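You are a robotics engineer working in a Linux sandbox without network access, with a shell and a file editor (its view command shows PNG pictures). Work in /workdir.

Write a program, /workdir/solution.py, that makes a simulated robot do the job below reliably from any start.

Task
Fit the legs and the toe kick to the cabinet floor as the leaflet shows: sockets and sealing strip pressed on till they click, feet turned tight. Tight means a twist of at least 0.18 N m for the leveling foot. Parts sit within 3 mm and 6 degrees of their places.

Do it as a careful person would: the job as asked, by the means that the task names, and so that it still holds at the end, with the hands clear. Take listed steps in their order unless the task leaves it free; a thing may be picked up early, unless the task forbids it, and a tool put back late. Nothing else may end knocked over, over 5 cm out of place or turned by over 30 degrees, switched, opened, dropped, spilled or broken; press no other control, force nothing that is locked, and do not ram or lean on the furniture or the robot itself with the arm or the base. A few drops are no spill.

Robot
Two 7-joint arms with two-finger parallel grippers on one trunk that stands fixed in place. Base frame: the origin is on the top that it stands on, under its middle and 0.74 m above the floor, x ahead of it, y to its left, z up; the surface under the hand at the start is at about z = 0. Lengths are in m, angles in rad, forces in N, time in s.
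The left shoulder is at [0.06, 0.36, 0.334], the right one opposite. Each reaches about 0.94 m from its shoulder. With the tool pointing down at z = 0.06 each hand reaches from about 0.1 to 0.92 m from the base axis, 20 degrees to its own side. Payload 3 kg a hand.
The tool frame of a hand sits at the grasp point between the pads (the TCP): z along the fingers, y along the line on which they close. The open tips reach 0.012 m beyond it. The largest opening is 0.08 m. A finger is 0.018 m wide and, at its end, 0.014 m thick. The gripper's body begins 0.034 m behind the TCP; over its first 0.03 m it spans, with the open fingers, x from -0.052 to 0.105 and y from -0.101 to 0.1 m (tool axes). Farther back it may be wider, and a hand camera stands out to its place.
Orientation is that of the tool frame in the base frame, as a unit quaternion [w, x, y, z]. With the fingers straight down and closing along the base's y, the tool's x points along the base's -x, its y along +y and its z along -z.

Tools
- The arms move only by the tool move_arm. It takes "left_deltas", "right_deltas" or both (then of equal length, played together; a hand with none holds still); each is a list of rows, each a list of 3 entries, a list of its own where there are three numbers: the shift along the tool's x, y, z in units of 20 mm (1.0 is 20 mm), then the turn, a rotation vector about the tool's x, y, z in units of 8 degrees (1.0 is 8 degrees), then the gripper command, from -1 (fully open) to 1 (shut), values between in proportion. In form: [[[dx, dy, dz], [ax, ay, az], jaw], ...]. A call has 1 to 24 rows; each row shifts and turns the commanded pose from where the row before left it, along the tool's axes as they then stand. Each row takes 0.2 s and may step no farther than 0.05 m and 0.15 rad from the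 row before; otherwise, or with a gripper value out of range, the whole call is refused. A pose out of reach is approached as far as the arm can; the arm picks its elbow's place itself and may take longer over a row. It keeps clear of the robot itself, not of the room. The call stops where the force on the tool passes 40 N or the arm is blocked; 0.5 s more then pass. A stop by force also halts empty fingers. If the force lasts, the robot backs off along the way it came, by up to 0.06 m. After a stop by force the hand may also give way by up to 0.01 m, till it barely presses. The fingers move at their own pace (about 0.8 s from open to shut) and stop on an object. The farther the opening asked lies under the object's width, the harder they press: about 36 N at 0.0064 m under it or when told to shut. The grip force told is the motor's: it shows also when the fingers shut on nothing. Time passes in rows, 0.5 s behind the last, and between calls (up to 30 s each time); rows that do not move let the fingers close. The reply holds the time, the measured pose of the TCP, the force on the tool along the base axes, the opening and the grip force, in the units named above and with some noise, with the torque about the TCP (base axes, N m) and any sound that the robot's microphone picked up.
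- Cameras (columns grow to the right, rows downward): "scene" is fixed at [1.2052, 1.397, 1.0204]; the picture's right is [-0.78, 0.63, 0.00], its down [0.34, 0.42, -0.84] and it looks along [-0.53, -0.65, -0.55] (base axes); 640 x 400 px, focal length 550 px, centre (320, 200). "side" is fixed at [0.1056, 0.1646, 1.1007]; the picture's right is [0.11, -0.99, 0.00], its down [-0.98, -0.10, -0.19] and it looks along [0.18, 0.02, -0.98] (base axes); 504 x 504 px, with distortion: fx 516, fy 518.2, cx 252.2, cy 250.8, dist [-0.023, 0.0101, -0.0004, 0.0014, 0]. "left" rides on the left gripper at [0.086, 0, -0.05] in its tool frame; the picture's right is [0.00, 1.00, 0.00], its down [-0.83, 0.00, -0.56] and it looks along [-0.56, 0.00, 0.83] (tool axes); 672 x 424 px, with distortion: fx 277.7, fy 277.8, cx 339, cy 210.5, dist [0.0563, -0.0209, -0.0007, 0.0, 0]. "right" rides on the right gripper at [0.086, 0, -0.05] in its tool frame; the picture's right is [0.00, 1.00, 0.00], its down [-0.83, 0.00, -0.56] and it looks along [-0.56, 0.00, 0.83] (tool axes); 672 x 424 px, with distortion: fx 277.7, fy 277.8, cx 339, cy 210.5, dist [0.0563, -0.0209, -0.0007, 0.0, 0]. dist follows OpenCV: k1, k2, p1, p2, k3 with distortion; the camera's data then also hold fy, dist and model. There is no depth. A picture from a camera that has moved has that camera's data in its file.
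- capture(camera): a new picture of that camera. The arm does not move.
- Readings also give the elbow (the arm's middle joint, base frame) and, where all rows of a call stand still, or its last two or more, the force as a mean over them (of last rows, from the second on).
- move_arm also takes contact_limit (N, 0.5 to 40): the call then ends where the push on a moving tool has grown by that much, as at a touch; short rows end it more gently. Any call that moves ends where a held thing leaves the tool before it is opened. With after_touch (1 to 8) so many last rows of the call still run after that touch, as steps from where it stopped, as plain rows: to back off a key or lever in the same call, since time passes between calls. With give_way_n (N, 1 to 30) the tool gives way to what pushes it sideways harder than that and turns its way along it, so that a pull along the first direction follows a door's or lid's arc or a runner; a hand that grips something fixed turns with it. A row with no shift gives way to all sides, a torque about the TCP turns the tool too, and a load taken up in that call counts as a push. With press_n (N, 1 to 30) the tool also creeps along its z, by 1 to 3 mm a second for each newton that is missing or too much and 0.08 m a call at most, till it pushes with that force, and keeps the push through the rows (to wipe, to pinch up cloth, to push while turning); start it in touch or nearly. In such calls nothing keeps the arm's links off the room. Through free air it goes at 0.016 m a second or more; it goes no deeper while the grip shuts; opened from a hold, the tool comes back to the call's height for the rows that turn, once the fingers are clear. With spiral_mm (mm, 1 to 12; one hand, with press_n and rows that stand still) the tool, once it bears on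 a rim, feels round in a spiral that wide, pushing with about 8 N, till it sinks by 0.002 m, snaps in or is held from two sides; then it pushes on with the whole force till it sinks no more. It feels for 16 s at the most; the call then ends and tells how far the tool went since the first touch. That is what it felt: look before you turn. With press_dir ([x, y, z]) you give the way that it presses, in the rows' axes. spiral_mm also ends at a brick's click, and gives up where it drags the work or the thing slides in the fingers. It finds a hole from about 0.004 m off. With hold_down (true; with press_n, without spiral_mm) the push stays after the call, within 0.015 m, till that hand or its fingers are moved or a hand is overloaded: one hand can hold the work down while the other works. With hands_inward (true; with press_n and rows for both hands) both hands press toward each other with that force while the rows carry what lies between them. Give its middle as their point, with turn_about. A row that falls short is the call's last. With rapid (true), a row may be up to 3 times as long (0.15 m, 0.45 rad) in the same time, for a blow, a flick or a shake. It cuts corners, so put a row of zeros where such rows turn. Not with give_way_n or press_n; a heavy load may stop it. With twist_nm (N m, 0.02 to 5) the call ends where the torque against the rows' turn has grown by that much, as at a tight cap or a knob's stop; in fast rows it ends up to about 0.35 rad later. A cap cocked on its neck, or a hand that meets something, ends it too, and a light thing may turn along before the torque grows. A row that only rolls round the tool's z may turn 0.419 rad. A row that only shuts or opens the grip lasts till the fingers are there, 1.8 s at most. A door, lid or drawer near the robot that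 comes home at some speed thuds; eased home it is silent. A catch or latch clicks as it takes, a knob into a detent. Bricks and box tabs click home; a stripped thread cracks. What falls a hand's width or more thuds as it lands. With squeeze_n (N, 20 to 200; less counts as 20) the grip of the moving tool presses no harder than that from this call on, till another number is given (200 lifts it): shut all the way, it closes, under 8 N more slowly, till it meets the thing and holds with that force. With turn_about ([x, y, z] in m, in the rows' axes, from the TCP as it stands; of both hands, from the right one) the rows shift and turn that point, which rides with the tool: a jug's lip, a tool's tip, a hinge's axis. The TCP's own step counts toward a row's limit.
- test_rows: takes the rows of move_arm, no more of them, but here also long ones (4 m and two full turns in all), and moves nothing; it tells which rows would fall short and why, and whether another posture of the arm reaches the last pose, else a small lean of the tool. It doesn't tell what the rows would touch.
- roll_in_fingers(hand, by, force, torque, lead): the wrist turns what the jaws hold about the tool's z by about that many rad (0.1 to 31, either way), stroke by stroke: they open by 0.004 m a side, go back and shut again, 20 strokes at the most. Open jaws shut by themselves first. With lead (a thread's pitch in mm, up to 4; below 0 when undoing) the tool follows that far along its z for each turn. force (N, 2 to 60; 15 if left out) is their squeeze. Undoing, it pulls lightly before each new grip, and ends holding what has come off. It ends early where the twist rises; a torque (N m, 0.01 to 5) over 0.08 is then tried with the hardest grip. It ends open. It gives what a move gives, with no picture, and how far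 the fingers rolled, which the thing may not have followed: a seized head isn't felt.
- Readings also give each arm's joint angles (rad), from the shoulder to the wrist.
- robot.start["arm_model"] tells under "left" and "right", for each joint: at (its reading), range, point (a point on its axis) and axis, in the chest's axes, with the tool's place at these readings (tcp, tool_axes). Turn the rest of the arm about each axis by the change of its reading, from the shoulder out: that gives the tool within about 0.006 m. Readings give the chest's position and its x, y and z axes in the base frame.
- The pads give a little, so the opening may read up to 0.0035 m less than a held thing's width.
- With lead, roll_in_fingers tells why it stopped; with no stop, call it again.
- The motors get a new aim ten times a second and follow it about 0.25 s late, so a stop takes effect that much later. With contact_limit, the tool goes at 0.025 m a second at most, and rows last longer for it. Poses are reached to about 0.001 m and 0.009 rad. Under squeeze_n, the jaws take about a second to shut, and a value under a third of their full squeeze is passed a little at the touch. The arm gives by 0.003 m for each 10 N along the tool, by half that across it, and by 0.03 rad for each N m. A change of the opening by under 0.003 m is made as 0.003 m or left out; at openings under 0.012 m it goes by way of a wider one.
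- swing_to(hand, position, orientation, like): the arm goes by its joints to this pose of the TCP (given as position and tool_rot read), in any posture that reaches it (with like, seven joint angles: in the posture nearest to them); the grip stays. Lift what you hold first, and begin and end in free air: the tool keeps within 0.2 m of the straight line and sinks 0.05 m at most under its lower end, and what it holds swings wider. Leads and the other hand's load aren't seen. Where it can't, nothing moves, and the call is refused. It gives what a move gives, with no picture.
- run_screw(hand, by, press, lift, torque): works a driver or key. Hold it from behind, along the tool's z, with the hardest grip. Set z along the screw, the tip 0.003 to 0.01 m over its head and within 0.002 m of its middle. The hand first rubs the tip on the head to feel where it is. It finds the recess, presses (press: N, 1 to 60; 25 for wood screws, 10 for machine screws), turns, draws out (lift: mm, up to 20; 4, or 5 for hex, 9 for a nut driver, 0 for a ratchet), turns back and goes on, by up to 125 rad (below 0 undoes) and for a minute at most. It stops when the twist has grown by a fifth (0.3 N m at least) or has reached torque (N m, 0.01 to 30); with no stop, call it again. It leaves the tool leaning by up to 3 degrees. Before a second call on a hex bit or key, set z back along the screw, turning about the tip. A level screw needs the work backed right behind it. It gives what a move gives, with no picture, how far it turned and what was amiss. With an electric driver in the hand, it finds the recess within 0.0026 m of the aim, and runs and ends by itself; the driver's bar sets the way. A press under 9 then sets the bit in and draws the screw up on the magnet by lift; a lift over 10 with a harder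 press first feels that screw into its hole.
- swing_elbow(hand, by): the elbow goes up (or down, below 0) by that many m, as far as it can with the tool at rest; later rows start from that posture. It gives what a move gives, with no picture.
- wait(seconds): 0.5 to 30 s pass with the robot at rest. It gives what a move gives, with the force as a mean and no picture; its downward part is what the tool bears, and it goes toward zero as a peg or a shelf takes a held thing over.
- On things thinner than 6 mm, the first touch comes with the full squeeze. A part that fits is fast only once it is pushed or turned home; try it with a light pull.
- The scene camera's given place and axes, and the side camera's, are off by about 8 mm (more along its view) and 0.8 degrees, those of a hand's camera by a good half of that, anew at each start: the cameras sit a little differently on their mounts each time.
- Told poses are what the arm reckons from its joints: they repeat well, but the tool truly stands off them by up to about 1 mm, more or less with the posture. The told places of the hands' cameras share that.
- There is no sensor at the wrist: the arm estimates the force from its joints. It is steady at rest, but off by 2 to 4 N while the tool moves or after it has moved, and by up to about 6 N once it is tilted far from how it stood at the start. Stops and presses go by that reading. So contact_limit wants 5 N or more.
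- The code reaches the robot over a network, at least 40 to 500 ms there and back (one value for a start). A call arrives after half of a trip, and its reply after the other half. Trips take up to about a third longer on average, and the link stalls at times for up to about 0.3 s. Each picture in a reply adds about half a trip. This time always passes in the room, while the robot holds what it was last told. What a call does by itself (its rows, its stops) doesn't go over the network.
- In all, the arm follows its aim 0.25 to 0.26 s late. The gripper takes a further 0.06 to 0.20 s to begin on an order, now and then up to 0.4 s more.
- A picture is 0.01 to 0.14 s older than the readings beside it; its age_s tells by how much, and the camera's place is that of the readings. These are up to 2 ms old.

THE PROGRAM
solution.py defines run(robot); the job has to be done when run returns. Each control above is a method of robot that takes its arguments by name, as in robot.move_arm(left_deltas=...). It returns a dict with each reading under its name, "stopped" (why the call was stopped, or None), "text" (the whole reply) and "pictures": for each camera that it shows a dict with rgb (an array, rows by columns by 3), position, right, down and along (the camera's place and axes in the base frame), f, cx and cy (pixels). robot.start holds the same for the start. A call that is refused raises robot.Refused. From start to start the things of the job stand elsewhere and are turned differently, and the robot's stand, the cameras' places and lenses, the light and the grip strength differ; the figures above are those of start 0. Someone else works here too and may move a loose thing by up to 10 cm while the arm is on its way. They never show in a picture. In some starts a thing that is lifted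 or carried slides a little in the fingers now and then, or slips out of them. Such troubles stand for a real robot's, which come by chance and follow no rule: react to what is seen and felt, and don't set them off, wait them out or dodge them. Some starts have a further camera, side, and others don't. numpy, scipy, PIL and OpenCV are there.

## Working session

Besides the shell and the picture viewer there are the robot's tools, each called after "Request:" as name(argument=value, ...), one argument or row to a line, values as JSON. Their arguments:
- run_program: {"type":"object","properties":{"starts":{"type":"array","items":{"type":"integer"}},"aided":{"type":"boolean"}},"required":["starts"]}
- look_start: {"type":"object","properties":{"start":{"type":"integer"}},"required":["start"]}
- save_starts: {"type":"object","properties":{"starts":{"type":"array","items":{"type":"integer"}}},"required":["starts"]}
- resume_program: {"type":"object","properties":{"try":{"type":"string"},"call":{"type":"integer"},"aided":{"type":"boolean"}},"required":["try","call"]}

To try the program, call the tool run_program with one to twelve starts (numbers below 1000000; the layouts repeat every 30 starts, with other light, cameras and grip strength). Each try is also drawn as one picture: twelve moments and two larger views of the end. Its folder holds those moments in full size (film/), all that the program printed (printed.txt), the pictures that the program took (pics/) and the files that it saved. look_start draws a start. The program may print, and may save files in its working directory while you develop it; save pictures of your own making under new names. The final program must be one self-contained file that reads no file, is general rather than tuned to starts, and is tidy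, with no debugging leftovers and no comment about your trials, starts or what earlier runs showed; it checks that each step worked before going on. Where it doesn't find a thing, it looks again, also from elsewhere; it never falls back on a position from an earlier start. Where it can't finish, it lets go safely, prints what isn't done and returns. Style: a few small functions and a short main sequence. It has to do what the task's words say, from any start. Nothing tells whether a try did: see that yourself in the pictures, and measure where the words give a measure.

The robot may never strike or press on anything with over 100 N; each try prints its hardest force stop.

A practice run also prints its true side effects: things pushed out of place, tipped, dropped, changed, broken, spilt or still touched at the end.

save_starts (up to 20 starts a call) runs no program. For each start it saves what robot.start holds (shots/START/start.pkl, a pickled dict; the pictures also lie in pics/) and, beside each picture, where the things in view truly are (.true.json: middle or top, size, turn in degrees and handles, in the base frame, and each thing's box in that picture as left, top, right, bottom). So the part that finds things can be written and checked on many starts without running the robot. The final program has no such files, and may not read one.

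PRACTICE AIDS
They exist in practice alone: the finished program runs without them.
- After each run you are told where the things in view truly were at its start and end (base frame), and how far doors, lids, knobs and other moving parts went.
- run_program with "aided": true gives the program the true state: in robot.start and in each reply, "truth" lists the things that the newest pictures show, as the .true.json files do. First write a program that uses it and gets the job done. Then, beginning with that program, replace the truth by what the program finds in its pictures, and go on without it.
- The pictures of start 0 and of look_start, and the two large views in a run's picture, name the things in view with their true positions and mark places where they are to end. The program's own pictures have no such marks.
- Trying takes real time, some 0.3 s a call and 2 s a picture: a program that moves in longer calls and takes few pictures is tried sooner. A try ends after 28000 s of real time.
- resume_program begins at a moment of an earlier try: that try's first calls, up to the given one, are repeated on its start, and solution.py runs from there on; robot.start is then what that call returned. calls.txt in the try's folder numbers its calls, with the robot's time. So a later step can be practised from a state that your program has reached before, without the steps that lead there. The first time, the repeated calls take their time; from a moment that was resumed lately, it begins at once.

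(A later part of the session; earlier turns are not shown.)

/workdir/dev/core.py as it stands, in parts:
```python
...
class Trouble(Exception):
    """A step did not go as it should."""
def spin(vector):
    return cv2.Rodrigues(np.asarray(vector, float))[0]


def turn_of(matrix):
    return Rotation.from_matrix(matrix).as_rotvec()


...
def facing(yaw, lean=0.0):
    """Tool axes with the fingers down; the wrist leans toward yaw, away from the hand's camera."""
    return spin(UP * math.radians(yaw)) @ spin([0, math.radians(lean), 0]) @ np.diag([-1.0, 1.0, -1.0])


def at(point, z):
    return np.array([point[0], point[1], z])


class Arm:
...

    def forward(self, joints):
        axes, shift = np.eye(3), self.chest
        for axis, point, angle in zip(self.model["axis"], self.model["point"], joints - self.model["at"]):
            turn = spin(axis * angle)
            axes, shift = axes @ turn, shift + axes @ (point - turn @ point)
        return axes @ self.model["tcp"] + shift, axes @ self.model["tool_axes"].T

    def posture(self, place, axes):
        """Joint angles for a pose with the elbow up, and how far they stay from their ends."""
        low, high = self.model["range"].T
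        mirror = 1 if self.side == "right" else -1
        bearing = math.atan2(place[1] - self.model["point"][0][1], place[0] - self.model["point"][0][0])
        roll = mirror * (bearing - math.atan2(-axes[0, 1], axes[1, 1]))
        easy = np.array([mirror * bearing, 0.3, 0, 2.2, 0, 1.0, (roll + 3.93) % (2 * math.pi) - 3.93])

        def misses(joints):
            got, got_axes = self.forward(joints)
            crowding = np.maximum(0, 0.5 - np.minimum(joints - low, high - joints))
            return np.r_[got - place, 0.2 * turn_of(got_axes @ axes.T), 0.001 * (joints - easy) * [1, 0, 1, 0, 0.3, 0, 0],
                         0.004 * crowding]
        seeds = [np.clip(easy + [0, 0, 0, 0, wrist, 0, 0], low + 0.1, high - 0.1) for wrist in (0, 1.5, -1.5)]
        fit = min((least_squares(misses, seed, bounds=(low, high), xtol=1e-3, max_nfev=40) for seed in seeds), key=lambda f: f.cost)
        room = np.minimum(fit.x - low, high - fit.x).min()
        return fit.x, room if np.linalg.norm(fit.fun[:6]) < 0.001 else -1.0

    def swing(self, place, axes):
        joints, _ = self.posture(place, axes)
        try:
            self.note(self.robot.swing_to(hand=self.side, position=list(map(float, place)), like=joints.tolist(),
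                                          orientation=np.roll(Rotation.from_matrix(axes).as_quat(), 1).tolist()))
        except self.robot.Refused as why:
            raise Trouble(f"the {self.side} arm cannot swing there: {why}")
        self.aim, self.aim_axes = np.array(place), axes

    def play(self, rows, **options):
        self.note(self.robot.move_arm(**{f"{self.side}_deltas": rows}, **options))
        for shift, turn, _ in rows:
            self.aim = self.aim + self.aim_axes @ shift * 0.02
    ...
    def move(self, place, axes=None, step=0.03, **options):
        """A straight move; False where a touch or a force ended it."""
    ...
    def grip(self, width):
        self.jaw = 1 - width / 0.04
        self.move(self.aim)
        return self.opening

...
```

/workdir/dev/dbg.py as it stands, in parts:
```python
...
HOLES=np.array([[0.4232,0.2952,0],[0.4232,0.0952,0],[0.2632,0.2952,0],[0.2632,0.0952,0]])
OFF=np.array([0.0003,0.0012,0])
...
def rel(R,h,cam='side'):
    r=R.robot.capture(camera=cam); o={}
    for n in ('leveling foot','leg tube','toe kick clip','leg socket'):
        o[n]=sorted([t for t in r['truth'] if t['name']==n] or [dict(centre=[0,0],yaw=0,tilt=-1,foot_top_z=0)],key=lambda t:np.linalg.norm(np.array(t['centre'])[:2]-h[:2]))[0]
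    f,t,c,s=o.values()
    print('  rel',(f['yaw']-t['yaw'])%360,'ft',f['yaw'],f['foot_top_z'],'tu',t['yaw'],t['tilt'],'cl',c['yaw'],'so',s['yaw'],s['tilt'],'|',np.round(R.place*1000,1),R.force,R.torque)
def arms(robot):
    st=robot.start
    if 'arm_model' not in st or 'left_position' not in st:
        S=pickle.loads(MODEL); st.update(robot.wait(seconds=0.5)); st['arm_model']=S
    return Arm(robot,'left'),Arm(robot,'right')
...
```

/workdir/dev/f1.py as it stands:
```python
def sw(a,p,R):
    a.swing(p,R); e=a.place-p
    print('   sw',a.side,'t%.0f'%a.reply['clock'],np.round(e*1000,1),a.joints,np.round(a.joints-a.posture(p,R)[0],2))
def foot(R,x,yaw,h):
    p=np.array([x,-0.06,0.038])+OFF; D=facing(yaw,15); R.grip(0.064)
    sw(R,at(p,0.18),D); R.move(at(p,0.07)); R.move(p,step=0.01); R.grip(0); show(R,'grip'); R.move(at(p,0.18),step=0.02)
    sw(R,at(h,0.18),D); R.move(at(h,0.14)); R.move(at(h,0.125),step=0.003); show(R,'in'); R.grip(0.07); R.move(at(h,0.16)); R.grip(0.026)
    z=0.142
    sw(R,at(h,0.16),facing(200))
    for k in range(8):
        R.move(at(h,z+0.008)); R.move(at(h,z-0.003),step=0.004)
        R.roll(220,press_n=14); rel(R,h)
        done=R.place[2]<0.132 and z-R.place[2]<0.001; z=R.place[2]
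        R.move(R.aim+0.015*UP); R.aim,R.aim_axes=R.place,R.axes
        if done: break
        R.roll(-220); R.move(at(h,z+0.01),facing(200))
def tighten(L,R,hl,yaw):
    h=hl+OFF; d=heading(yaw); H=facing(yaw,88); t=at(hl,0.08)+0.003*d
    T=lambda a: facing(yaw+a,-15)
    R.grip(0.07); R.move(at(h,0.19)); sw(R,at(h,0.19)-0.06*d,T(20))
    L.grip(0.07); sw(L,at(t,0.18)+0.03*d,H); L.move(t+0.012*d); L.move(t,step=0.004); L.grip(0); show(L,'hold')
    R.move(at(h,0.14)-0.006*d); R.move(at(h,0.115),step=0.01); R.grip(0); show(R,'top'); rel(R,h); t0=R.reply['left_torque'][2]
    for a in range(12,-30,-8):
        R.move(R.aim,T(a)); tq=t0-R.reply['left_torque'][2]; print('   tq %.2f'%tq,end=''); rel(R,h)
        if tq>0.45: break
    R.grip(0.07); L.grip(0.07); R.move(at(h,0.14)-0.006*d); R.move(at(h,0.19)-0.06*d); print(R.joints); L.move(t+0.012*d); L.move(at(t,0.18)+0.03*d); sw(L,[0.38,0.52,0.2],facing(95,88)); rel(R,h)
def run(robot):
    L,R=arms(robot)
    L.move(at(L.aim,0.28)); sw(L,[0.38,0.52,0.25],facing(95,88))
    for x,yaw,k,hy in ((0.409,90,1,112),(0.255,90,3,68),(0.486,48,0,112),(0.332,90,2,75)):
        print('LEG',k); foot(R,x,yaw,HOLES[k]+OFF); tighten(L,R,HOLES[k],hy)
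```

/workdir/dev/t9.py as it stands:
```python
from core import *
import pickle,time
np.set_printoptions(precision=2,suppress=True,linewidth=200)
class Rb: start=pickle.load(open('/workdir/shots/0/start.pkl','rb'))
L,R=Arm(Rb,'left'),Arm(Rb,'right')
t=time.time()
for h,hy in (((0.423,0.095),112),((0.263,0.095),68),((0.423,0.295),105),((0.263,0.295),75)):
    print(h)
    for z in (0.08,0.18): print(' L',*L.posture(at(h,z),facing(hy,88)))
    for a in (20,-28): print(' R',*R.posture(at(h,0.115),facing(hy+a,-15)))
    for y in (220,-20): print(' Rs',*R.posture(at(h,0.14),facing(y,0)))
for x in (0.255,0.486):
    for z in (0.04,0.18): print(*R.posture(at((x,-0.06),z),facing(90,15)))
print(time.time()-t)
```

```bash
cd /workdir/runs; cat $(ls -d */ | tail -1)printed.txt | cut -c1-170 | head -70; tail -2 $(ls -d */ | tail -1)calls.txt
```

```text
   sw left t324 [ 0.4  0.  -0.5] [-0.719  0.298 -0.215  2.264  0.824  2.004  0.368] [-0.01  0.    0.01 -0.   -0.   -0.   -0.  ]
LEG 1
   sw right t328 [0.2 0.1 0. ] [ 0.71   0.075  0.058  2.381 -0.253  0.888 -0.623] [-0.03  0.    0.03 -0.   -0.01  0.    0.01]
grip t334 p [409.1 -58.8  38.2] e [-0.2  0.   0.2] f [-0.1  0.   1.7] tq [0.11 0.09 0.06] o 0.0528 
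   sw right t339 [-0.   0.5  0.2] [ 0.883  0.401  0.061  1.894 -0.197  1.07  -0.515] [-0.04  0.    0.04 -0.   -0.01  0.01  0.01]
in t342 p [423.4  96.5 127.9] e [-0.1  0.1  2.9] f [-0.7 -2.1  7.8] tq [-0.15  0.21 -0.07] o 0.0528 
   sw right t351 [ 0.2 -0.   0.2] [ 0.834  0.339  0.066  2.093 -0.037  0.712 -2.567] [-0.06  0.    0.07 -0.   -0.04  0.    0.03]
  rel 148.0 ft 142.0 [0.09, 0.128] tu -6.0 1 cl -92.0 so -60.0 1 | [424.   96.7 140.1] [-2.1 -4.5 13.4] [-0.48 -0.05  0.03]
  rel 298.0 ft -74.0 [0.087, 0.126] tu -12.0 2 cl -93.0 so -60.0 1 | [425.2  96.9 137.7] [-3.1 -4.7 13.9] [-0.42 -0.07 -0.01]
  rel 91.0 ft 69.0 [0.085, 0.123] tu -22.0 2 cl -93.0 so -60.0 1 | [424.3  96.6 135.7] [-2.3 -5.3 14.6] [-0.32  0.18  0.03]
  rel 237.0 ft -150.0 [0.083, 0.121] tu -27.0 1 cl -93.0 so -61.0 0 | [423.8  96.3 132.6] [-2.4 -4.3 13.6] [-0.4  -0.07 -0.16]
  rel 27.0 ft -6.0 [0.08, 0.119] tu -33.0 2 cl -94.0 so -61.0 1 | [424.2  96.3 130.7] [-1.5 -4.4 15. ] [-0.47  0.12 -0.16]
  rel 22.0 ft 152.0 [0.08, 0.119] tu 130.0 1 cl -96.0 so -62.0 1 | [425.2  95.8 130.7] [ 0.6 -4.2 14.6] [-0.48  0.02  0.08]
   sw right t426 [-0.1  0.1 -0.2] [ 0.731  0.222  0.021  2.182  0.374  0.766 -1.826] [-0.04 -0.    0.04  0.   -0.01 -0.01  0.01]
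   sw left t431 [ 0.4  0.6 -0.5] [-1.306  0.831  1.332  2.777  1.895  0.745 -0.162] [-2.98  2.56  3.65  0.12  3.69  0.92  3.49]
hold t435 p [422.4  98.1  79.8] e [ 0.3  0.1 -0.2] f [1.2 0.6 1.1] tq [-0.33  0.25 -0.01] o 0.0268 
top t440 p [423.3  96.9 115.4] e [-0.2  0.5  0.4] f [-0.3 -0.8  0.3] tq [-0.06  0.05  0.12] o 0.0528 
  rel 22.0 ft 151.0 [0.081, 0.119] tu 129.0 1 cl -95.0 so -62.0 0 | [423.3  96.9 115.4] [-0.3 -0.8  0.3] [-0.06  0.05  0.12]
   tq 0.19  rel 14.0 ft 143.0 [0.081, 0.119] tu 129.0 1 cl -95.0 so -62.0 0 | [423.3  96.3 115.1] [-1.6  0.1  0.9] [-0.19 -0.09  0.36]
   tq 0.25  rel 8.0 ft 136.0 [0.081, 0.119] tu 128.0 1 cl -95.0 so -62.0 0 | [423.5  96.3 114.9] [0.3 0.3 0.2] [-0.19 -0.15  0.34]
   tq 0.33  rel 0.0 ft 128.0 [0.081, 0.118] tu 128.0 1 cl -95.0 so -62.0 0 | [423.4  96.3 114.8] [-0.8 -0.1  2.4] [-0.27 -0.12  0.51]
   tq 0.43  rel 0.0 ft 120.0 [0.081, 0.118] tu 120.0 0 cl -95.0 so -62.0 0 | [423.5  96.2 114.9] [-0.6 -1.4  0.7] [-0.19 -0.11  0.54]
   tq 0.41  rel 359.0 ft 112.0 [0.081, 0.118] tu 113.0 0 cl -95.0 so -62.0 0 | [423.4  96.2 114.9] [0.6 0.1 1.7] [-0.25  0.    0.63]
   tq 0.25  rel 0.0 ft 104.0 [0.081, 0.119] tu 104.0 0 cl -95.0 so -62.0 0 | [423.9  96.3 115. ] [-0.6  1.4  0.3] [-0.19 -0.01  0.39]
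[ 0.948  0.168 -0.15   2.321  0.414  0.476 -1.018]
   sw left t462 [  66.3 -310.6  -54.5] [-1.171  0.637  0.946  2.681  1.593  1.094 -0.054] [-0.47  0.22  1.17  0.44  0.77 -0.85 -0.34]
  rel 0.0 ft 104.0 [0.081, 0.118] tu 104.0 0 cl -95.0 so -62.0 0 | [446.3  41.  189.6] [-2.   0.4  0. ] [-0.05  0.11  0.1 ]
LEG 3
   sw right t465 [-0.3  0.2  0.2] [ 1.054 -0.182 -0.01   2.683 -0.175  0.873 -0.393] [ 0.03 -0.   -0.03  0.   -0.01 -0.    0.01]
grip t470 p [255.3 -59.3  37.8] e [ 0.  -0.5 -0.2] f [1.7 0.9 1.8] tq [-0.22  0.2   0.04] o 0.0528 
   sw right t475 [-0.5  0.5  0.1] [ 1.194  0.199 -0.012  2.197 -0.115  0.991 -0.311] [ 0.03  0.   -0.03 -0.    0.01 -0.    0.  ]
in t478 p [263.5  96.9 127.8] e [0.  0.5 2.8] f [ 0.1 -2.1  4.8] tq [-0.16  0.16  0.  ] o 0.0528 
   sw right t487 [-0.2  0.1 -0.5] [ 1.075  0.14   0.075  2.398 -0.016  0.606 -2.327] [-0.08  0.    0.07  0.   -0.02  0.    0.01]
  rel 149.0 ft 142.0 [0.09, 0.128] tu -7.0 1 cl -95.0 so -60.0 1 | [263.8  96.8 140.1] [-0.6 -4.6 14.1] [-0.32  0.3  -0.06]
  rel 300.0 ft -73.0 [0.087, 0.126] tu -13.0 2 cl -95.0 so -61.0 1 | [264.4  97.3 138. ] [-1.9 -5.6 11.7] [-0.41 -0.13  0.04]
  rel 91.0 ft 70.0 [0.085, 0.123] tu -21.0 1 cl -95.0 so -61.0 0 | [264.5  96.7 135.3] [-4.8 -3.2 14.3] [-0.39 -0.09  0.09]
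  rel 243.0 ft -145.0 [0.082, 0.122] tu -28.0 2 cl -95.0 so -61.0 1 | [264.1  97.6 133.5] [-2.4 -4.  12.4] [-0.65 -0.29 -0.01]
  rel 34.0 ft -1.0 [0.081, 0.119] tu -35.0 1 cl -95.0 so -62.0 1 | [264.3  96.6 130.6] [-2.3 -5.1 14.2] [-0.41  0.05 -0.09]
  rel 24.0 ft 151.0 [0.08, 0.119] tu 127.0 2 cl -95.0 so -63.0 1 | [264.6  96.8 130.8] [-0.9 -5.7 15.5] [-0.49 -0.36  0.12]
   sw right t560 [ 0.5 -0.4 -0.1] [ 1.178 -0.136 -0.019  2.735  0.321  0.312 -0.668] [ 0.05  0.   -0.06  0.   -0.01 -0.    0.  ]
   sw left t565 [0.2 0.4 0.3] [ 0.466  0.147 -0.319  2.81   1.344  1.623  0.178] [-0.04 -0.    0.04  0.   -0.   -0.01  0.  ]
hold t569 p [264.7  97.5  79.7] e [ 0.4 -0.5 -0.3] f [0.6 0.5 0.1] tq [-0.33  0.41  0.04] o 0.027 
top t574 p [263.9  96.4 115. ] e [ 0.4 -0.  -0. ] f [-0.6  0.5  0.8] tq [-0.17 -0.07  0.03] o 0.0524 
  rel 23.0 ft 150.0 [0.081, 0.119] tu 127.0 0 cl -95.0 so -63.0 0 | [263.9  96.4 115. ] [-0.6  0.5  0.8] [-0.17 -0.07  0.03]
   tq 0.24  rel 15.0 ft 142.0 [0.081, 0.119] tu 127.0 0 cl -95.0 so -63.0 0 | [264.   96.4 114.9] [ 1.1 -0.6  1.7] [-0.12 -0.02  0.27]
   tq 0.38  rel 9.0 ft 135.0 [0.081, 0.118] tu 126.0 0 cl -95.0 so -63.0 0 | [263.7  96.6 114.8] [ 0.3 -0.1  1.9] [-0.06 -0.21  0.3 ]
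   tq 0.43  rel 1.0 ft 127.0 [0.081, 0.118] tu 126.0 0 cl -95.0 so -63.0 0 | [263.8  96.6 114.8] [0.8 0.1 1. ] [-0.14 -0.1   0.27]
   tq 0.47  rel 1.0 ft 119.0 [0.081, 0.118] tu 118.0 0 cl -95.0 so -63.0 0 | [263.8  96.4 114.8] [ 1.  -1.7  1.7] [-0.05 -0.2   0.43]
[ 1.691 -0.161 -0.602  2.738 -0.424  0.3    0.501]
   sw left t594 [ 0.1  0.5 -0.1] [-0.698  0.422 -0.229  2.239  0.826  1.951  0.288] [ 0.01  0.   -0.01 -0.    0.    0.    0.  ]
  rel 0.0 ft 119.0 [0.081, 0.118] tu 119.0 0 cl -95.0 so -63.0 0 | [240.6  41.2 190.2] [ 0.6 -1.   1.5] [0.08 0.03 0.01]
LEG 0
   sw right t598 [-0.2  0.4 -0.2] [ 0.614  0.264  0.019  2.1   -0.07   1.04  -0.164] [-0.01  0.    0.01 -0.   -0.01  0.01  0.  ]
grip t603 p [486.  -58.6  38. ] e [-0.3  0.2  0. ] f [-1.5 -1.1  1.4] tq [ 0.1  -0.12  0.17] o 0.0528 
   sw right t610 [-0.8 -1.1 -0.6] [ 1.018  1.192  0.105  0.524 -0.04   1.682  0.229] [-0.02 -0.02  0.07  0.04 -0.06 -0.02  0.01]
in t613 p [423.  295.6 128.9] e [-0.5 -0.8  3.9] f [-1.5 -2.1  7.1] tq [ 0.23 -0.07  0.08] o 0.0528 
   sw right t623 [-0.5  0.3 -0.3] [ 1.033  0.829  0.049  1.265 -0.042  1.051 -2.403] [-0.03  0.    0.05 -0.   -0.04  0.    0.02]
  rel 149.0 ft 145.0 [0.09, 0.128] tu -4.0 1 cl -102.0 so -64.0 0 | [424.1 296.3 140. ] [-1.5 -4.7 13.4] [-0.33  0.37 -0.1 ]
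  rel 306.0 ft -66.0 [0.087, 0.126] tu -12.0 2 cl -103.0 so -64.0 1 | [424.8 296.7 138. ] [-0.4 -5.1 15.1] [-0.5   0.25 -0.05]
  rel 100.0 ft 80.0 [0.085, 0.124] tu -20.0 2 cl -103.0 so -65.0 1 | [424.8 296.2 135.9] [-1.3 -5.5 13.4] [-0.46  0.08 -0.04]
  rel 258.0 ft -130.0 [0.082, 0.122] tu -28.0 2 cl -104.0 so -65.0 1 | [424.3 296.8 134. ] [-1.6 -6.6 12.7] [-0.29 -0.04  0.06]
  rel 57.0 ft 19.0 [0.08, 0.12] tu -38.0 2 cl -105.0 so -66.0 1 | [424.7 296.9 131.2] [-1.9 -4.5 12.4] [-0.42  0.01  0.07]
  rel 13.0 ft -175.0 [0.08, 0.12] tu 172.0 3 cl -108.0 so -67.0 1 | [426.2 296.  131.1] [ 2.1 -7.  15.4] [-0.22 -0.17  0.01]
   sw right t697 [ 0.1 -0.2 -0.6] [ 0.915  0.63   0.044  1.552  0.293  0.923 -1.527] [-0.04 -0.    0.06  0.   -0.04 -0.01  0.02]
   sw left t700 [ 0.3  0.2 -0.7] [-0.223  0.185 -0.291  2.752  1.45   1.618  0.202] [-0.02  0.    0.02 -0.   -0.    0.   -0.  ]
hold t705 p [422.5 298.   79.9] e [ 0.4  0.  -0.1] f [ 2.8 -0.7  1.2] tq [-0.18  0.23 -0.15] o 0.027 
top t709 p [423.5 296.5 115. ] e [ 0.   0.1 -0. ] f [-0.9 -0.1  0.5] tq [-0.11 -0.04  0.14] o 0.0524 
  rel 13.0 ft -175.0 [0.081, 0.119] tu 172.0 1 cl -108.0 so -67.0 0 | [423.5 296.5 115. ] [-0.9 -0.1  0.5] [-0.11 -0.04  0.14]
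   tq 0.28  rel 6.0 ft 177.0 [0.081, 0.119] tu 171.0 0 cl -108.0 so -67.0 0 | [423.4 296.4 115. ] [-1.2 -1.   2.3] [-0.02 -0.32  0.33]
   tq 0.36  rel 358.0 ft 169.0 [0.081, 0.119] tu 171.0 1 cl -108.0 so -67.0 0 | [423.4 296.6 114.9] [ 0.4 -0.1  0.9] [-0.06 -0.06  0.51]
471 742.0 s move_arm
472 744.4 s move_arm
```

```bash
cd /workdir/dev; python3 - <<'EOF'
s=open('core.py').read()
a=s.index('    def forward(self'); b=s.index('    def swing(self')
s=s[:a]+'''    def forward(self, joints):
        """The tool's place and axes at these joint angles, and how each joint moves the tool."""
        axes, shift, lines, points = np.eye(3), self.chest, [], []
        for axis, point, angle in zip(self.model["axis"], self.model["point"], joints - self.model["at"]):
            lines.append(axes @ axis)
            points.append(axes @ point + shift)
            axes = axes @ spin(axis * angle)
            shift = points[-1] - axes @ point
        place = axes @ self.model["tcp"] + shift
        return place, axes @ self.model["tool_axes"].T, np.c_[np.cross(lines, place - points), 0.2 * np.array(lines)].T

    def posture(self, place, axes):
        """Joint angles for a pose, elbow up, and how far they stay from their ends (below 0: out of reach)."""
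        low, high = self.model["range"].T
        mirror = 1 if self.side == "right" else -1
        bearing = math.atan2(*(place - self.model["point"][0])[1::-1])
        roll = mirror * (bearing - math.atan2(-axes[0, 1], axes[1, 1]))
        easy = np.array([mirror * bearing, 0.3, 0, 2.2, 0, 1, 0])
        found = []
        for wrist, last in ((0, (roll + 3.93) % (2 * math.pi) - 3.93), (1.5, 0), (-1.5, 0)):
            joints = easy + [0, 0, 0, 0, wrist, 0, last]
            for _ in range(25):
                got, got_axes, rates = self.forward(joints)
                crowding = np.clip(joints, low + 0.5, high - 0.5) - joints
                pull = np.array([1, 0, 1, 0, 0.3, 0, 0]) / 1000
                miss = np.r_[place - got, 0.2 * turn_of(axes @ got_axes.T), pull * (easy - joints), 0.004 * crowding]
                step = np.linalg.lstsq(np.r_[rates, np.diag(pull), np.diag(0.004 * (crowding != 0) + 0.001)], miss, rcond=None)[0]
                joints = np.clip(joints + step / max(1, abs(step).max() / 0.4), low, high)
            room = np.minimum(joints - low, high - joints).min()
            found.append((miss @ miss, joints, room if np.linalg.norm(miss[:6]) < 0.001 else -1))
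        return min(found, key=lambda option: option[0])[1:]

'''+s[b:]
s=s.replace('''        self.aim, self.aim_axes = np.array(place), axes
''','''        self.aim, self.aim_axes = np.array(place), axes
        if self.reply["stopped"]:
            self.aim, self.aim_axes = self.place, self.axes
            raise Trouble(f"the {self.side} arm met something on its way")
''')
open('core.py','w').write(s)
EOF
python3 t9.py
python3 - <<'EOF'
s=open('/workdir/dev/f1.py').read()
s=s.replace("D=facing(yaw,15)","D=facing(yaw,12)").replace("sw(R,at(h,0.18),D);","sw(R,at(h,0.19),facing(150,12));").replace("sw(R,at(p,0.18),D)","sw(R,at(p,0.2),D)").replace("R.move(at(p,0.18),step=0.02)","R.move(at(p,0.2),step=0.02)")
s=s.replace("sw(L,at(t,0.18)+0.03*d,H); L.move(t+0.012*d)","L.move(at(t,0.2)+0.03*d,H); print(L.joints); L.move(t+0.012*d)").replace("L.move(at(t,0.18)+0.03*d); sw(L,[0.38,0.52,0.2],facing(95,88))","L.move(at(t,0.2)+0.03*d); L.move(PARK,facing(95,88)); sw(L,PARK,facing(95,88))").replace("sw(L,[0.38,0.52,0.25],facing(95,88))","sw(L,PARK,facing(95,88))")
s=s.replace("R.roll(220,press_n=14); rel(R,h)","R.roll(220,press_n=12)").replace("        if done: break\n","        if done: rel(R,h); break\n")
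s="PARK=np.array([0.38,0.56,0.22])\n"+s
open('/workdir/dev/f1.py','w').write(s)
EOF
cat core.py dbg.py f1.py > ../solution.py
```

```text
(0.423, 0.095)
 L [ 0.38  0.54 -0.1   2.65  2.24  1.61 -0.01] 0.3860161753164868
 L [ 0.42  0.15 -0.13  2.79  2.24  1.43  0.17] 0.24198443690356397
 R [ 0.87  0.42 -0.01  2.11  0.46  0.63 -1.82] 0.9294154586138026
 R [ 0.89  0.39  0.02  2.24  0.42  0.32 -0.95] 0.7977210726603543
 Rs [ 0.9   0.37  0.    2.1  -0.    0.67 -2.94] 0.7056142300999397
 Rs [0.9  0.37 0.   2.1  0.   0.67 1.25] 0.8304577101248349
(0.263, 0.095)
 L [ 0.62  0.57 -0.31  2.66  1.54  1.7  -0.07] 0.3812857616642149
 L [ 0.6   0.14 -0.33  2.83  1.46  1.6   0.18] 0.2093403286580937
 R [ 1.16  0.22  0.04  2.53  0.5   0.16 -0.83] 0.5040808360566476
 R [ 1.15  0.22 -0.04  2.52 -0.55  0.18  0.93] 0.5126246298862429
 Rs [ 1.15  0.18  0.    2.41 -0.    0.55 -2.69] 0.6301334773172571
 Rs [1.15 0.18 0.   2.41 0.   0.55 1.5 ] 0.5766305217299916
(0.423, 0.295)
 L [-0.1   0.59 -0.27  2.54  1.5   1.69  0.02] 0.49771256851991286
 L [-0.11  0.22 -0.3   2.69  1.44  1.63  0.23] 0.34254278584172804
 R [ 1.03  0.83 -0.    1.41  0.33  0.82 -1.37] 0.8944619915559994
 R [ 1.05  0.77  0.01  1.57  0.13  0.55 -0.39] 0.9543409596595633
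 Rs [ 1.06  0.85  0.    1.28  0.    1.01 -2.77] 0.8728884832853887
 Rs [1.06 0.85 0.   1.28 0.   1.01 1.41] 0.6631319926841364
(0.263, 0.295)
 L [ 0.05  0.61 -0.43  2.64  0.98  1.7  -0.18] 0.39627957727983043
 L [-0.03  0.16 -0.45  2.81  0.84  1.72  0.1 ] 0.230606200034134
 R [ 1.26  0.61  0.01  1.86  0.22  0.44 -0.58] 1.0133367134557054
 R [ 1.29  0.61 -0.01  1.85 -0.25  0.45  0.67] 1.0278858242663227
 Rs [ 1.27  0.64  0.    1.65  0.    0.85 -2.57] 1.0784587141307553
 Rs [ 1.33  0.64 -0.06  1.65  0.05  0.85  1.59] 0.48768249443446443
[ 0.96  0.25  0.04  2.67 -0.34  0.46 -0.24] 0.3645167337853472
[ 1.03 -0.18  0.01  2.69 -0.17  0.87 -0.41] 0.3508440995325137
[ 0.64  0.52  0.01  2.17 -0.36  0.64 -0.62] 0.8669793542915785
[ 0.64  0.22  0.02  2.19 -0.26  0.92 -0.72] 0.851437712638162
0.6324033737182617
```

Request:
resume_program(
  try="012_start0",
  call=213,
  aided=true,
)

```text
start 0: the program crashed; ended at 740 s after 250 calls; force stops 0; side effects: plinth foot1 is still touched; picture: runs/026_start0/film.png
truly, at the start (base frame, m): leg tube middle [0.26, 0.54, 0.038], turned 0.0 degrees; leg tube middle [0.325, 0.54, 0.038], turned 0.0 degrees; leg tube middle [0.39, 0.54, 0.038], turned 0.0 degrees; leg tube middle [0.455, 0.54, 0.038], turned 0.0 degrees; toe kick clip middle [0.313, 0.615, 0.012], turned -90.0 degrees; toe kick clip middle [0.437, 0.611, 0.012], turned -78.0 degrees; toe kick middle [0.38, -0.146, 0.046], turned -180.0 degrees; vent grille middle [0.597, 0.553, 0.025], turned 0.0 degrees; leg socket middle [0.26, 0.46, 0.023], turned 0.0 degrees; leveling foot middle [0.255, -0.06, 0.022], turned 0.0 degrees; leg socket middle [0.325, 0.46, 0.023], turned 0.0 degrees; leveling foot middle [0.332, -0.06, 0.022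], turned 0.0 degrees; leg socket middle [0.39, 0.46, 0.023], turned 0.0 degrees; leveling foot middle [0.409, -0.06, 0.022], turned 0.0 degrees; leg socket middle [0.455, 0.46, 0.023], turned 0.0 degrees; leveling foot middle [0.486, -0.06, 0.022], turned 0.0 degrees
truly, at the end (base frame, m): leg tube middle [0.263, 0.095, 0.061], turned 111.0 degrees; leg tube middle [0.263, 0.295, 0.061], turned 0.0 degrees; leg tube middle [0.423, 0.095, 0.061], turned 122.0 degrees; leg tube middle [0.423, 0.295, 0.061], turned 154.0 degrees; toe kick clip middle [0.432, 0.095, 0.057], turned -95.0 degrees; toe kick clip middle [0.432, 0.295, 0.057], turned -93.0 degrees; toe kick middle [0.38, -0.146, 0.046], turned -180.0 degrees; vent grille middle [0.597, 0.553, 0.025], turned 0.0 degrees; leg socket middle [0.263, 0.095, 0.026], turned -62.0 degrees; leveling foot middle [0.263, 0.095, 0.1], turned 170.0 degrees; leg socket middle [0.263, 0.295, 0.026], turned -59.0 degrees; leveling foot middle [0.332, -0.06, 0.183], turned 0.0 degrees; leg socket middle [0.423, 0.095, 0.026], turned -62.0 degrees; leveling foot middle [0.423, 0.095, 0.1], turned -178.0 degrees; leg socket middle [0.423, 0.295, 0.026], turned -63.0 degrees; leveling foot middle [0.423, 0.295, 0.1], turned -104.0 degrees
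8] tu 160.0 0 cl -93.0 so -63.0 0 | [423.3 296.1 114.7] [-1.2 -0.7  1. ] [-0.21  0.1   0.53]
   tq 0.62  rel 101.0 ft -107.0 [0.081, 0.118] tu 152.0 0 cl -93.0 so -63.0 0 | [423.1 296.5 115. ] [-1.9 -3.2  0.7] [-0.23 -0.15  0.62]
[ 1.15   0.565 -0.187  1.717  0.351  0.66  -0.719]
   sw left t727 [ 0.2  0.  -0.5] [-0.749  0.445 -0.237  2.129  0.792  2.035  0.321] [ 0.03  0.01 -0.03 -0.01  0.    0.01 -0.01]
  rel 102.0 ft -104.0 [0.081, 0.118] tu 154.0 0 cl -93.0 so -63.0 0 | [446.3 240.9 190. ] [-0.9  0.3 -0.4] [ 0.01  0.01 -0.08]
LEG 2
   sw right t731 [-0.2 -0.3 -0.1] [ 0.956 -0.129 -0.079  2.569 -0.187  0.867 -0.557] [ 0.1  -0.   -0.1   0.   -0.02 -0.    0.01]
grip t736 p [332.4 -58.6  38.4] e [0.1 0.2 0.4] f [-0.3  0.5  0.7] tq [-0.09  0.02  0.06] o 0.0528 
Traceback (most recent call last):
  File "solution.py", line 89, in swing
    self.note(self.robot.swing_to(hand=self.side, position=list(map(float, place)), like=joints.tolist(),
              ~~~~~~~~~~~~~~~~~~~^^^^^^^^^^^^^^^^^^^^^^^^^^^^^^^^^^^^^^^^^^^^^^^^^^^^^^^^^^^^^^^^^^^^^^^^
Refused: it found no way there; nothing moved

During handling of the above exception, another exception occurred:

Traceback (most recent call last):
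  File "solution.py", line 184, in run
    print('LEG',k); foot(R,x,yaw,HOLES[k]+OFF); tighten(L,R,HOLES[k],hy)
                    ~~~~^^^^^^^^^^^^^^^^^^^^^^
  File "solution.py", line 160, in foot
    sw(R,at(h,0.19),facing(150,12)); R.move(at(h,0.14)); R.move(at(h,0.125),step=0.003); show(R,'in'); R.grip(0.07); R.move(at(h,0.16)); R.grip(0.026)
    ~~^^^^^^^^^^^^^^^^^^^^^^^^^^^^^
  File "solution.py", line 155, in sw
    a.swing(p,R); e=a.place-p
    ~~~~~~~^^^^^
  File "solution.py", line 92, in swing
    raise Trouble(f"the {self.side} arm cannot swing there: {why}")
<run_path>.Trouble: the right arm cannot swing there: it found no way there; nothing moved
```

```bash
cd /workdir/runs; cat $(ls -d */ | tail -1)printed.txt | cut -c1-150 | head -70; tail -2 $(ls -d */ | tail -1)calls.txt
```

```text
   sw left t324 [ 0.5  0.5 -0.4] [-0.78   0.44  -0.208  2.135  0.791  2.025  0.328] [ 0.    0.   -0.01 -0.    0.    0.   -0.  ]
LEG 1
   sw right t327 [-0.3  0.4  0.1] [ 0.714  0.016  0.044  2.4   -0.201  0.883 -0.677] [-0.02  0.    0.02  0.   -0.    0.    0.  ]
grip t332 p [409.4 -58.3  38.4] e [0.1 0.5 0.4] f [-1.5 -2.2  0.7] tq [ 0.17 -0.04  0.21] o 0.0528 
   sw right t337 [-0.6  0.2  0.5] [ 0.885  0.281  0.056  2.096 -0.325  0.766 -1.44 ] [-0.04 -0.    0.04  0.   -0.02  0.    0.02]
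in t340 p [423.5  96.1 128.3] e [-0.  -0.3  3.3] f [-2.7 -1.6  6.6] tq [-0.3   0.    0.07] o 0.0528 
   sw right t348 [-0.1 -0.1 -0.2] [ 0.843  0.339  0.056  2.094 -0.024  0.709 -2.576] [-0.06  0.    0.06 -0.   -0.02 -0.    0.02]
  rel 84.0 ft -139.0 [0.081, 0.119] tu 137.0 0 cl -95.0 so -62.0 0 | [423.7  96.3 140.3] [-1.4  0.2  0.5] [-0.01 -0.09  0.06]
   sw right t420 [0.3 0.  0.4] [ 0.731  0.223  0.019  2.178  0.372  0.773 -1.827] [-0.04 -0.    0.04 -0.   -0.01 -0.    0.01]
[-0.138  0.037  0.332  2.871  2.131  1.403  0.194]
hold t430 p [421.9  98.   79.8] e [-0.2  0.  -0.2] f [0.9 1.4 0.4] tq [-0.29  0.33  0.09] o 0.027 
top t434 p [423.3  96.2 115. ] e [-0.2 -0.2 -0. ] f [-0.5  0.6  2.1] tq [-0.16 -0.04  0.19] o 0.0528 
  rel 84.0 ft -139.0 [0.081, 0.119] tu 137.0 0 cl -95.0 so -62.0 0 | [423.3  96.2 115. ] [-0.5  0.6  2.1] [-0.16 -0.04  0.19]
   tq 0.24  rel 76.0 ft -147.0 [0.081, 0.119] tu 137.0 0 cl -95.0 so -62.0 0 | [423.3  96.4 115. ] [-3.3 -1.5  2.6] [-0.04 -0.02  0.22]
   tq 0.30  rel 68.0 ft -155.0 [0.081, 0.119] tu 137.0 0 cl -95.0 so -62.0 0 | [423.3  96.5 114.9] [-2.  -2.   0.5] [-0.02 -0.19  0.35]
   tq 0.38  rel 60.0 ft -163.0 [0.081, 0.118] tu 137.0 0 cl -95.0 so -62.0 0 | [423.5  96.3 114.9] [-0.8  0.5  2.8] [-0.25  0.23  0.51]
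   tq 0.44  rel 60.0 ft -171.0 [0.081, 0.118] tu 129.0 0 cl -95.0 so -62.0 0 | [423.3  96.1 115. ] [-1.6 -1.1  0.3] [-0.15 -0.07  0.53]
   tq 0.68  rel 60.0 ft -178.0 [0.081, 0.118] tu 122.0 0 cl -95.0 so -62.0 0 | [423.1  96.5 115. ] [-0.4 -0.5  0.3] [-0.19 -0.15  0.57]
[ 0.901  0.171 -0.115  2.302  0.424  0.527 -1.171]
   sw left t458 [ 0.2  0.  -0.7] [-0.766  0.438 -0.22   2.136  0.792  2.025  0.328] [ 0.02  0.   -0.02  0.    0.    0.   -0.  ]
  rel 60.0 ft -178.0 [0.081, 0.118] tu 122.0 0 cl -95.0 so -62.0 0 | [446.5  40.4 190.2] [-1.   1.8  0.8] [-0.35 -0.19  0.  ]
LEG 3
   sw right t461 [-0.5 -0.7 -0.5] [ 1.038 -0.257 -0.002  2.704 -0.141  0.881 -0.435] [ 0.01 -0.   -0.01  0.   -0.01 -0.    0.  ]
grip t466 p [255.  -58.9  37.9] e [-0.3 -0.1 -0.1] f [-0.6 -0.1  1.3] tq [-0.04 -0.09 -0.15] o 0.0528 
   sw right t471 [-0.1  0.5 -0.1] [ 1.073  0.093  0.126  2.354 -0.323  0.752 -1.175] [-0.1   0.    0.1  -0.   -0.01  0.    0.01]
in t474 p [263.6  96.6 127.9] e [0.1 0.2 2.9] f [-2.  -1.3  7.6] tq [-0.4   0.    0.09] o 0.0528 
   sw right t482 [ 0.1 -0.1  0.2] [ 1.086  0.138  0.065  2.398 -0.014  0.606 -2.334] [-0.07 -0.    0.06  0.   -0.01  0.    0.01]
  rel 82.0 ft -146.0 [0.081, 0.119] tu 132.0 0 cl -95.0 so -62.0 0 | [262.9  96.2 141.1] [-0.1 -1.6  0.5] [-0.17 -0.06 -0.06]
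   sw right t552 [-0.5  0.4 -0.3] [ 1.164 -0.134 -0.002  2.737  0.312  0.307 -0.658] [ 0.05  0.   -0.05  0.   -0.02 -0.01  0.02]
[-0.155  0.065  0.286  2.834  1.312  1.587  0.241]
hold t562 p [264.7  98.4  80. ] e [ 0.4  0.4 -0. ] f [2.  0.8 0.6] tq [-0.3   0.4  -0.09] o 0.027 
top t567 p [263.7  96.2 115.3] e [ 0.2 -0.2  0.3] f [-0.3 -0.8  2.9] tq [-0.11 -0.08  0.11] o 0.0524 
  rel 82.0 ft -146.0 [0.081, 0.119] tu 132.0 0 cl -95.0 so -62.0 0 | [263.7  96.2 115.3] [-0.3 -0.8  2.9] [-0.11 -0.08  0.11]
   tq 0.20  rel 75.0 ft -153.0 [0.081, 0.118] tu 132.0 0 cl -95.0 so -62.0 0 | [263.3  96.2 115.2] [ 0.1 -1.8  0.9] [ 0.06 -0.1   0.48]
   tq 0.29  rel 68.0 ft -161.0 [0.081, 0.118] tu 131.0 0 cl -95.0 so -62.0 0 | [263.3  96.2 115.1] [ 0.3 -2.2  0.5] [ 0.17 -0.02  0.49]
   tq 0.38  rel 60.0 ft -169.0 [0.081, 0.118] tu 131.0 0 cl -95.0 so -62.0 0 | [263.3  96.3 115.1] [ 1.3 -2.2  1.1] [ 0.08 -0.08  0.45]
   tq 0.31  rel 59.0 ft -177.0 [0.081, 0.118] tu 124.0 0 cl -95.0 so -62.0 0 | [263.3  96.3 115.1] [ 0.8 -0.1  1.1] [-0.33 -0.02  0.52]
   tq 0.22  rel 60.0 ft 175.0 [0.081, 0.118] tu 115.0 0 cl -95.0 so -62.0 0 | [263.7  96.4 115.2] [ 2.2 -0.9  0.4] [-0.23 -0.01  0.33]
   tq 0.45  rel 59.0 ft 167.0 [0.081, 0.119] tu 108.0 0 cl -95.0 so -62.0 0 | [263.6  96.7 115.2] [1.4 0.1 1. ] [-0.05 -0.2   0.46]
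[ 2.114 -0.23  -1.037  2.69  -0.759  0.428  1.044]
   sw left t592 [-0.5  0.  -0.1] [-0.768  0.436 -0.218  2.136  0.789  2.026  0.328] [ 0.02 -0.   -0.02  0.    0.    0.   -0.  ]
  rel 59.0 ft 170.0 [0.081, 0.118] tu 111.0 0 cl -95.0 so -62.0 0 | [241.4  41.2 189.7] [-1.1 -0.2 -0.8] [ 0.03 -0.06 -0.08]
LEG 0
   sw right t597 [ 0.  -0.3 -0.4] [ 0.614  0.199  0.012  2.14  -0.056  1.005 -0.178] [-0.01 -0.    0.01  0.   -0.   -0.01 -0.  ]
grip t602 p [486.4 -59.1  38.6] e [ 0.1 -0.3  0.6] f [ 0.3 -1.   1.7] tq [-0.19 -0.04  0.02] o 0.0528 
   sw right t608 [-0.3  0.2  0. ] [ 1.086  0.806  0.04   1.225 -0.267  1.141 -1.393] [-0.02  0.    0.03 -0.01 -0.03  0.01  0.01]
in t611 p [423.5 295.9 128.5] e [-0.  -0.5  3.5] f [ 0.2 -1.4  6.2] tq [-0.08  0.2   0.03] o 0.0528 
   sw right t618 [-0.1  0.2  0.1] [ 1.035  0.829  0.044  1.264 -0.037  1.051 -2.41 ] [-0.03  0.    0.04 -0.   -0.04  0.    0.02]
  rel 125.0 ft -60.0 [0.081, 0.119] tu 175.0 0 cl -93.0 so -63.0 0 | [423.1 296.9 138.6] [-0.1 -1.7 -0.2] [-0.01  0.09 -0.14]
   sw right t690 [-0.3 -0.4 -0.4] [ 0.902  0.63   0.059  1.552  0.274  0.923 -1.517] [-0.06 -0.    0.07  0.   -0.05 -0.01  0.03]
[-0.497  0.098 -0.024  2.779  1.424  1.576  0.264]
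hold t698 p [422.1 298.1  79.8] e [ 0.   0.1 -0.2] f [-0.1 -0.6 -0.3] tq [-0.34  0.29  0.2 ] o 0.027 
top t703 p [423.1 296.3 114.9] e [-0.4 -0.1 -0.1] f [-1.5 -1.1  1.6] tq [-0.04 -0.09 -0.02] o 0.0522 
  rel 125.0 ft -60.0 [0.081, 0.119] tu 175.0 0 cl -93.0 so -63.0 0 | [423.1 296.3 114.9] [-1.5 -1.1  1.6] [-0.04 -0.09 -0.02]
   tq 0.20  rel 117.0 ft -68.0 [0.081, 0.119] tu 175.0 0 cl -93.0 so -63.0 0 | [423.3 296.6 114.8] [-1.8 -3.4  1.8] [-0.14 -0.05  0.22]
   tq 0.30  rel 110.0 ft -75.0 [0.081, 0.119] tu 175.0 0 cl -93.0 so -63.0 0 | [423.5 296.5 114.7] [-1.2 -1.6  0.1] [-0.15  0.1   0.43]
   tq 0.33  rel 102.0 ft -83.0 [0.081, 0.119] tu 175.0 0 cl -93.0 so -63.0 0 | [423.3 296.1 114.8] [-1.9 -0.2  1.7] [-0.4  -0.21  0.31]
   tq 0.43  rel 101.0 ft -91.0 [0.081, 0.118] tu 168.0 0 cl -93.0 so -63.0 0 | [423.2 296.3 114.7] [-0.5 -0.7  1.5] [-0.39  0.05  0.5 ]
   tq 0.37  rel 101.0 ft -99.0 [0.081, 0.118] tu 160.0 0 cl -93.0 so -63.0 0 | [423.3 296.1 114.7] [-1.2 -0.7  1. ] [-0.21  0.1   0.53]
   tq 0.62  rel 101.0 ft -107.0 [0.081, 0.118] tu 152.0 0 cl -93.0 so -63.0 0 | [423.1 296.5 115. ] [-1.9 -3.2  0.7] [-0.23 -0.15  0.62]
[ 1.15   0.565 -0.187  1.717  0.351  0.66  -0.719]
   sw left t727 [ 0.2  0.  -0.5] [-0.749  0.445 -0.237  2.129  0.792  2.035  0.321] [ 0.03  0.01 -0.03 -0.01  0.    0.01 -0.01]
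  rel 102.0 ft -104.0 [0.081, 0.118] tu 154.0 0 cl -93.0 so -63.0 0 | [446.3 240.9 190. ] [-0.9  0.3 -0.4] [ 0.01  0.01 -0.08]
LEG 2
   sw right t731 [-0.2 -0.3 -0.1] [ 0.956 -0.129 -0.079  2.569 -0.187  0.867 -0.557] [ 0.1  -0.   -0.1   0.   -0.02 -0.    0.01]
grip t736 p [332.4 -58.6  38.4] e [0.1 0.2 0.4] f [-0.3  0.5  0.7] tq [-0.09  0.02  0.06] o 0.0528 
Traceback (most recent call last):
  File "solution.py", line 89, in swing
    self.note(self.robot.swing_to(hand=self.side, position=list(map(float, place)), like=joints.tolist(),
              ~~~~~~~~~~~~~~~~~~~^^^^^^^^^^^^^^^^^^^^^^^^^^^^^^^^^^^^^^^^^^^^^^^^^^^^^^^^^^^^^^^^^^^^^^^^
461 736.8 s move_arm
462 739.5 s move_arm
```

```bash
cd /workdir/dev; cat > f2.py <<'EOF'
def test(a,p,R):
    rows=[[(a.axes.T@(p-a.place)/0.02).tolist(),(turn_of(a.axes.T@R)/np.radians(8)).tolist(),a.jaw]]
    return a.robot.test_rows(**{a.side+'_deltas':rows})
def run(robot):
    L,R=arms(robot); R.jaw=1.0
    h=HOLES[2]+OFF
    print(L.reply['left_elbow'])
    for y,l in ((150,12),(90,12),(0,12),(-40,12),(200,12),(240,12)):
        r=test(R,at(h,0.19),facing(y,l)); print(y,l,r['text'][:400])
    print(r.keys())
EOF
cat core.py dbg.py f2.py > ../solution.py
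```

```text
(no output)
```

Request:
resume_program(
  try="026_start0",
  call=462,
  aided=true,
)

```text
start 0: the program ran to its end; ended at 742 s after 6 calls; force stops 0; side effects: plinth foot1 is still touched; picture: runs/027_start0/film.png
truly, at the start (base frame, m): leg tube middle [0.26, 0.54, 0.038], turned 0.0 degrees; leg tube middle [0.325, 0.54, 0.038], turned 0.0 degrees; leg tube middle [0.39, 0.54, 0.038], turned 0.0 degrees; leg tube middle [0.455, 0.54, 0.038], turned 0.0 degrees; toe kick clip middle [0.313, 0.615, 0.012], turned -90.0 degrees; toe kick clip middle [0.437, 0.611, 0.012], turned -78.0 degrees; toe kick middle [0.38, -0.146, 0.046], turned -180.0 degrees; vent grille middle [0.597, 0.553, 0.025], turned 0.0 degrees; leg socket middle [0.26, 0.46, 0.023], turned 0.0 degrees; leveling foot middle [0.255, -0.06, 0.022], turned 0.0 degrees; leg socket middle [0.325, 0.46, 0.023], turned 0.0 degrees; leveling foot middle [0.332, -0.06, 0.022], turned 0.0 degrees; leg socket middle [0.39, 0.46, 0.023], turned 0.0 degrees; leveling foot middle [0.409, -0.06, 0.022], turned 0.0 degrees; leg socket middle [0.455, 0.46, 0.023], turned 0.0 degrees; leveling foot middle [0.486, -0.06, 0.022], turned 0.0 degrees
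truly, at the end (base frame, m): leg tube middle [0.263, 0.095, 0.061], turned 111.0 degrees; leg tube middle [0.263, 0.295, 0.061], turned 0.0 degrees; leg tube middle [0.423, 0.095, 0.061], turned 122.0 degrees; leg tube middle [0.423, 0.295, 0.061], turned 154.0 degrees; toe kick clip middle [0.432, 0.095, 0.057], turned -95.0 degrees; toe kick clip middle [0.432, 0.295, 0.057], turned -93.0 degrees; toe kick middle [0.38, -0.146, 0.046], turned -180.0 degrees; vent grille middle [0.597, 0.553, 0.025], turned 0.0 degrees; leg socket middle [0.263, 0.095, 0.026], turned -62.0 degrees; leveling foot middle [0.263, 0.095, 0.1], turned 170.0 degrees; leg socket middle [0.263, 0.295, 0.026], turned -59.0 degrees; leveling foot middle [0.332, -0.06, 0.183], turned 0.0 degrees; leg socket middle [0.423, 0.095, 0.026], turned -62.0 degrees; leveling foot middle [0.423, 0.095, 0.1], turned -178.0 degrees; leg socket middle [0.423, 0.295, 0.026], turned -63.0 degrees; leveling foot middle [0.423, 0.295, 0.1], turned -104.0 degrees
[0.1989, 0.516, 0.5849]
150 12 right hand would fall short: row 1 (row 1: the arm would meet the other arm; short by 0.034 m and 0.105 rad; no clear posture reaches the last pose from here; it does with the tool turned by [0.122, 0.227, 0.0] rad about the base axes)
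90 12 right hand would fall short: row 1 (row 1: the arm would meet the other arm; short by 0.044 m and 0.0 rad; no clear posture reaches the last pose from here; it does with the tool turned by [0.0, 0.262, -0.052] rad about the base axes)
0 12 every row is in reach
-40 12 every row is in reach
200 12 right hand would fall short: row 1 (row 1: the arm would meet the other arm; short by 0.022 m and 0.122 rad; no clear posture reaches the last pose from here; it does with the tool turned by [-0.087, 0.244, 0.0] rad about the base axes)
240 12 right hand would fall short: row 1 (row 1: the arm would meet the other arm; short by 0.048 m and 0.349 rad; no clear posture reaches the last pose from here; it does with the tool turned by [0.122, 0.227, 0.052] rad about the base axes)
dict_keys(['stopped', 'text', 'right hand would fall short', 'truth', 'pictures'])
```

```bash
cd /workdir/dev; cat > f3.py <<'EOF'
def run(robot):
    L,R=arms(robot); R.jaw=1.0; h=HOLES[2]+OFF
    sw(L,PARK,facing(130,88)); print(L.reply['left_elbow'])
    foot(R,None,0,h); tighten(L,R,HOLES[2],75)
EOF
python3 - <<'EOF'
s=open('/workdir/dev/f1.py').read()
s=s.replace("PARK=np.array([0.38,0.56,0.22])","PARK=np.array([0.26,0.66,0.22])").replace("facing(95,88)","facing(130,88)").replace("facing(150,12)","facing(0,12)")
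s=s.replace('''    p=np.array([x,-0.06,0.038])+OFF; D=facing(yaw,12); R.grip(0.064)
    sw(R,''','''    if x: p=np.array([x,-0.06,0.038])+OFF; D=facing(yaw,12); R.grip(0.064); sw(R,''')
open('/workdir/dev/f1.py','w').write(s)
EOF
cat core.py dbg.py f1.py f3.py > ../solution.py
```

```text
(no output)
```

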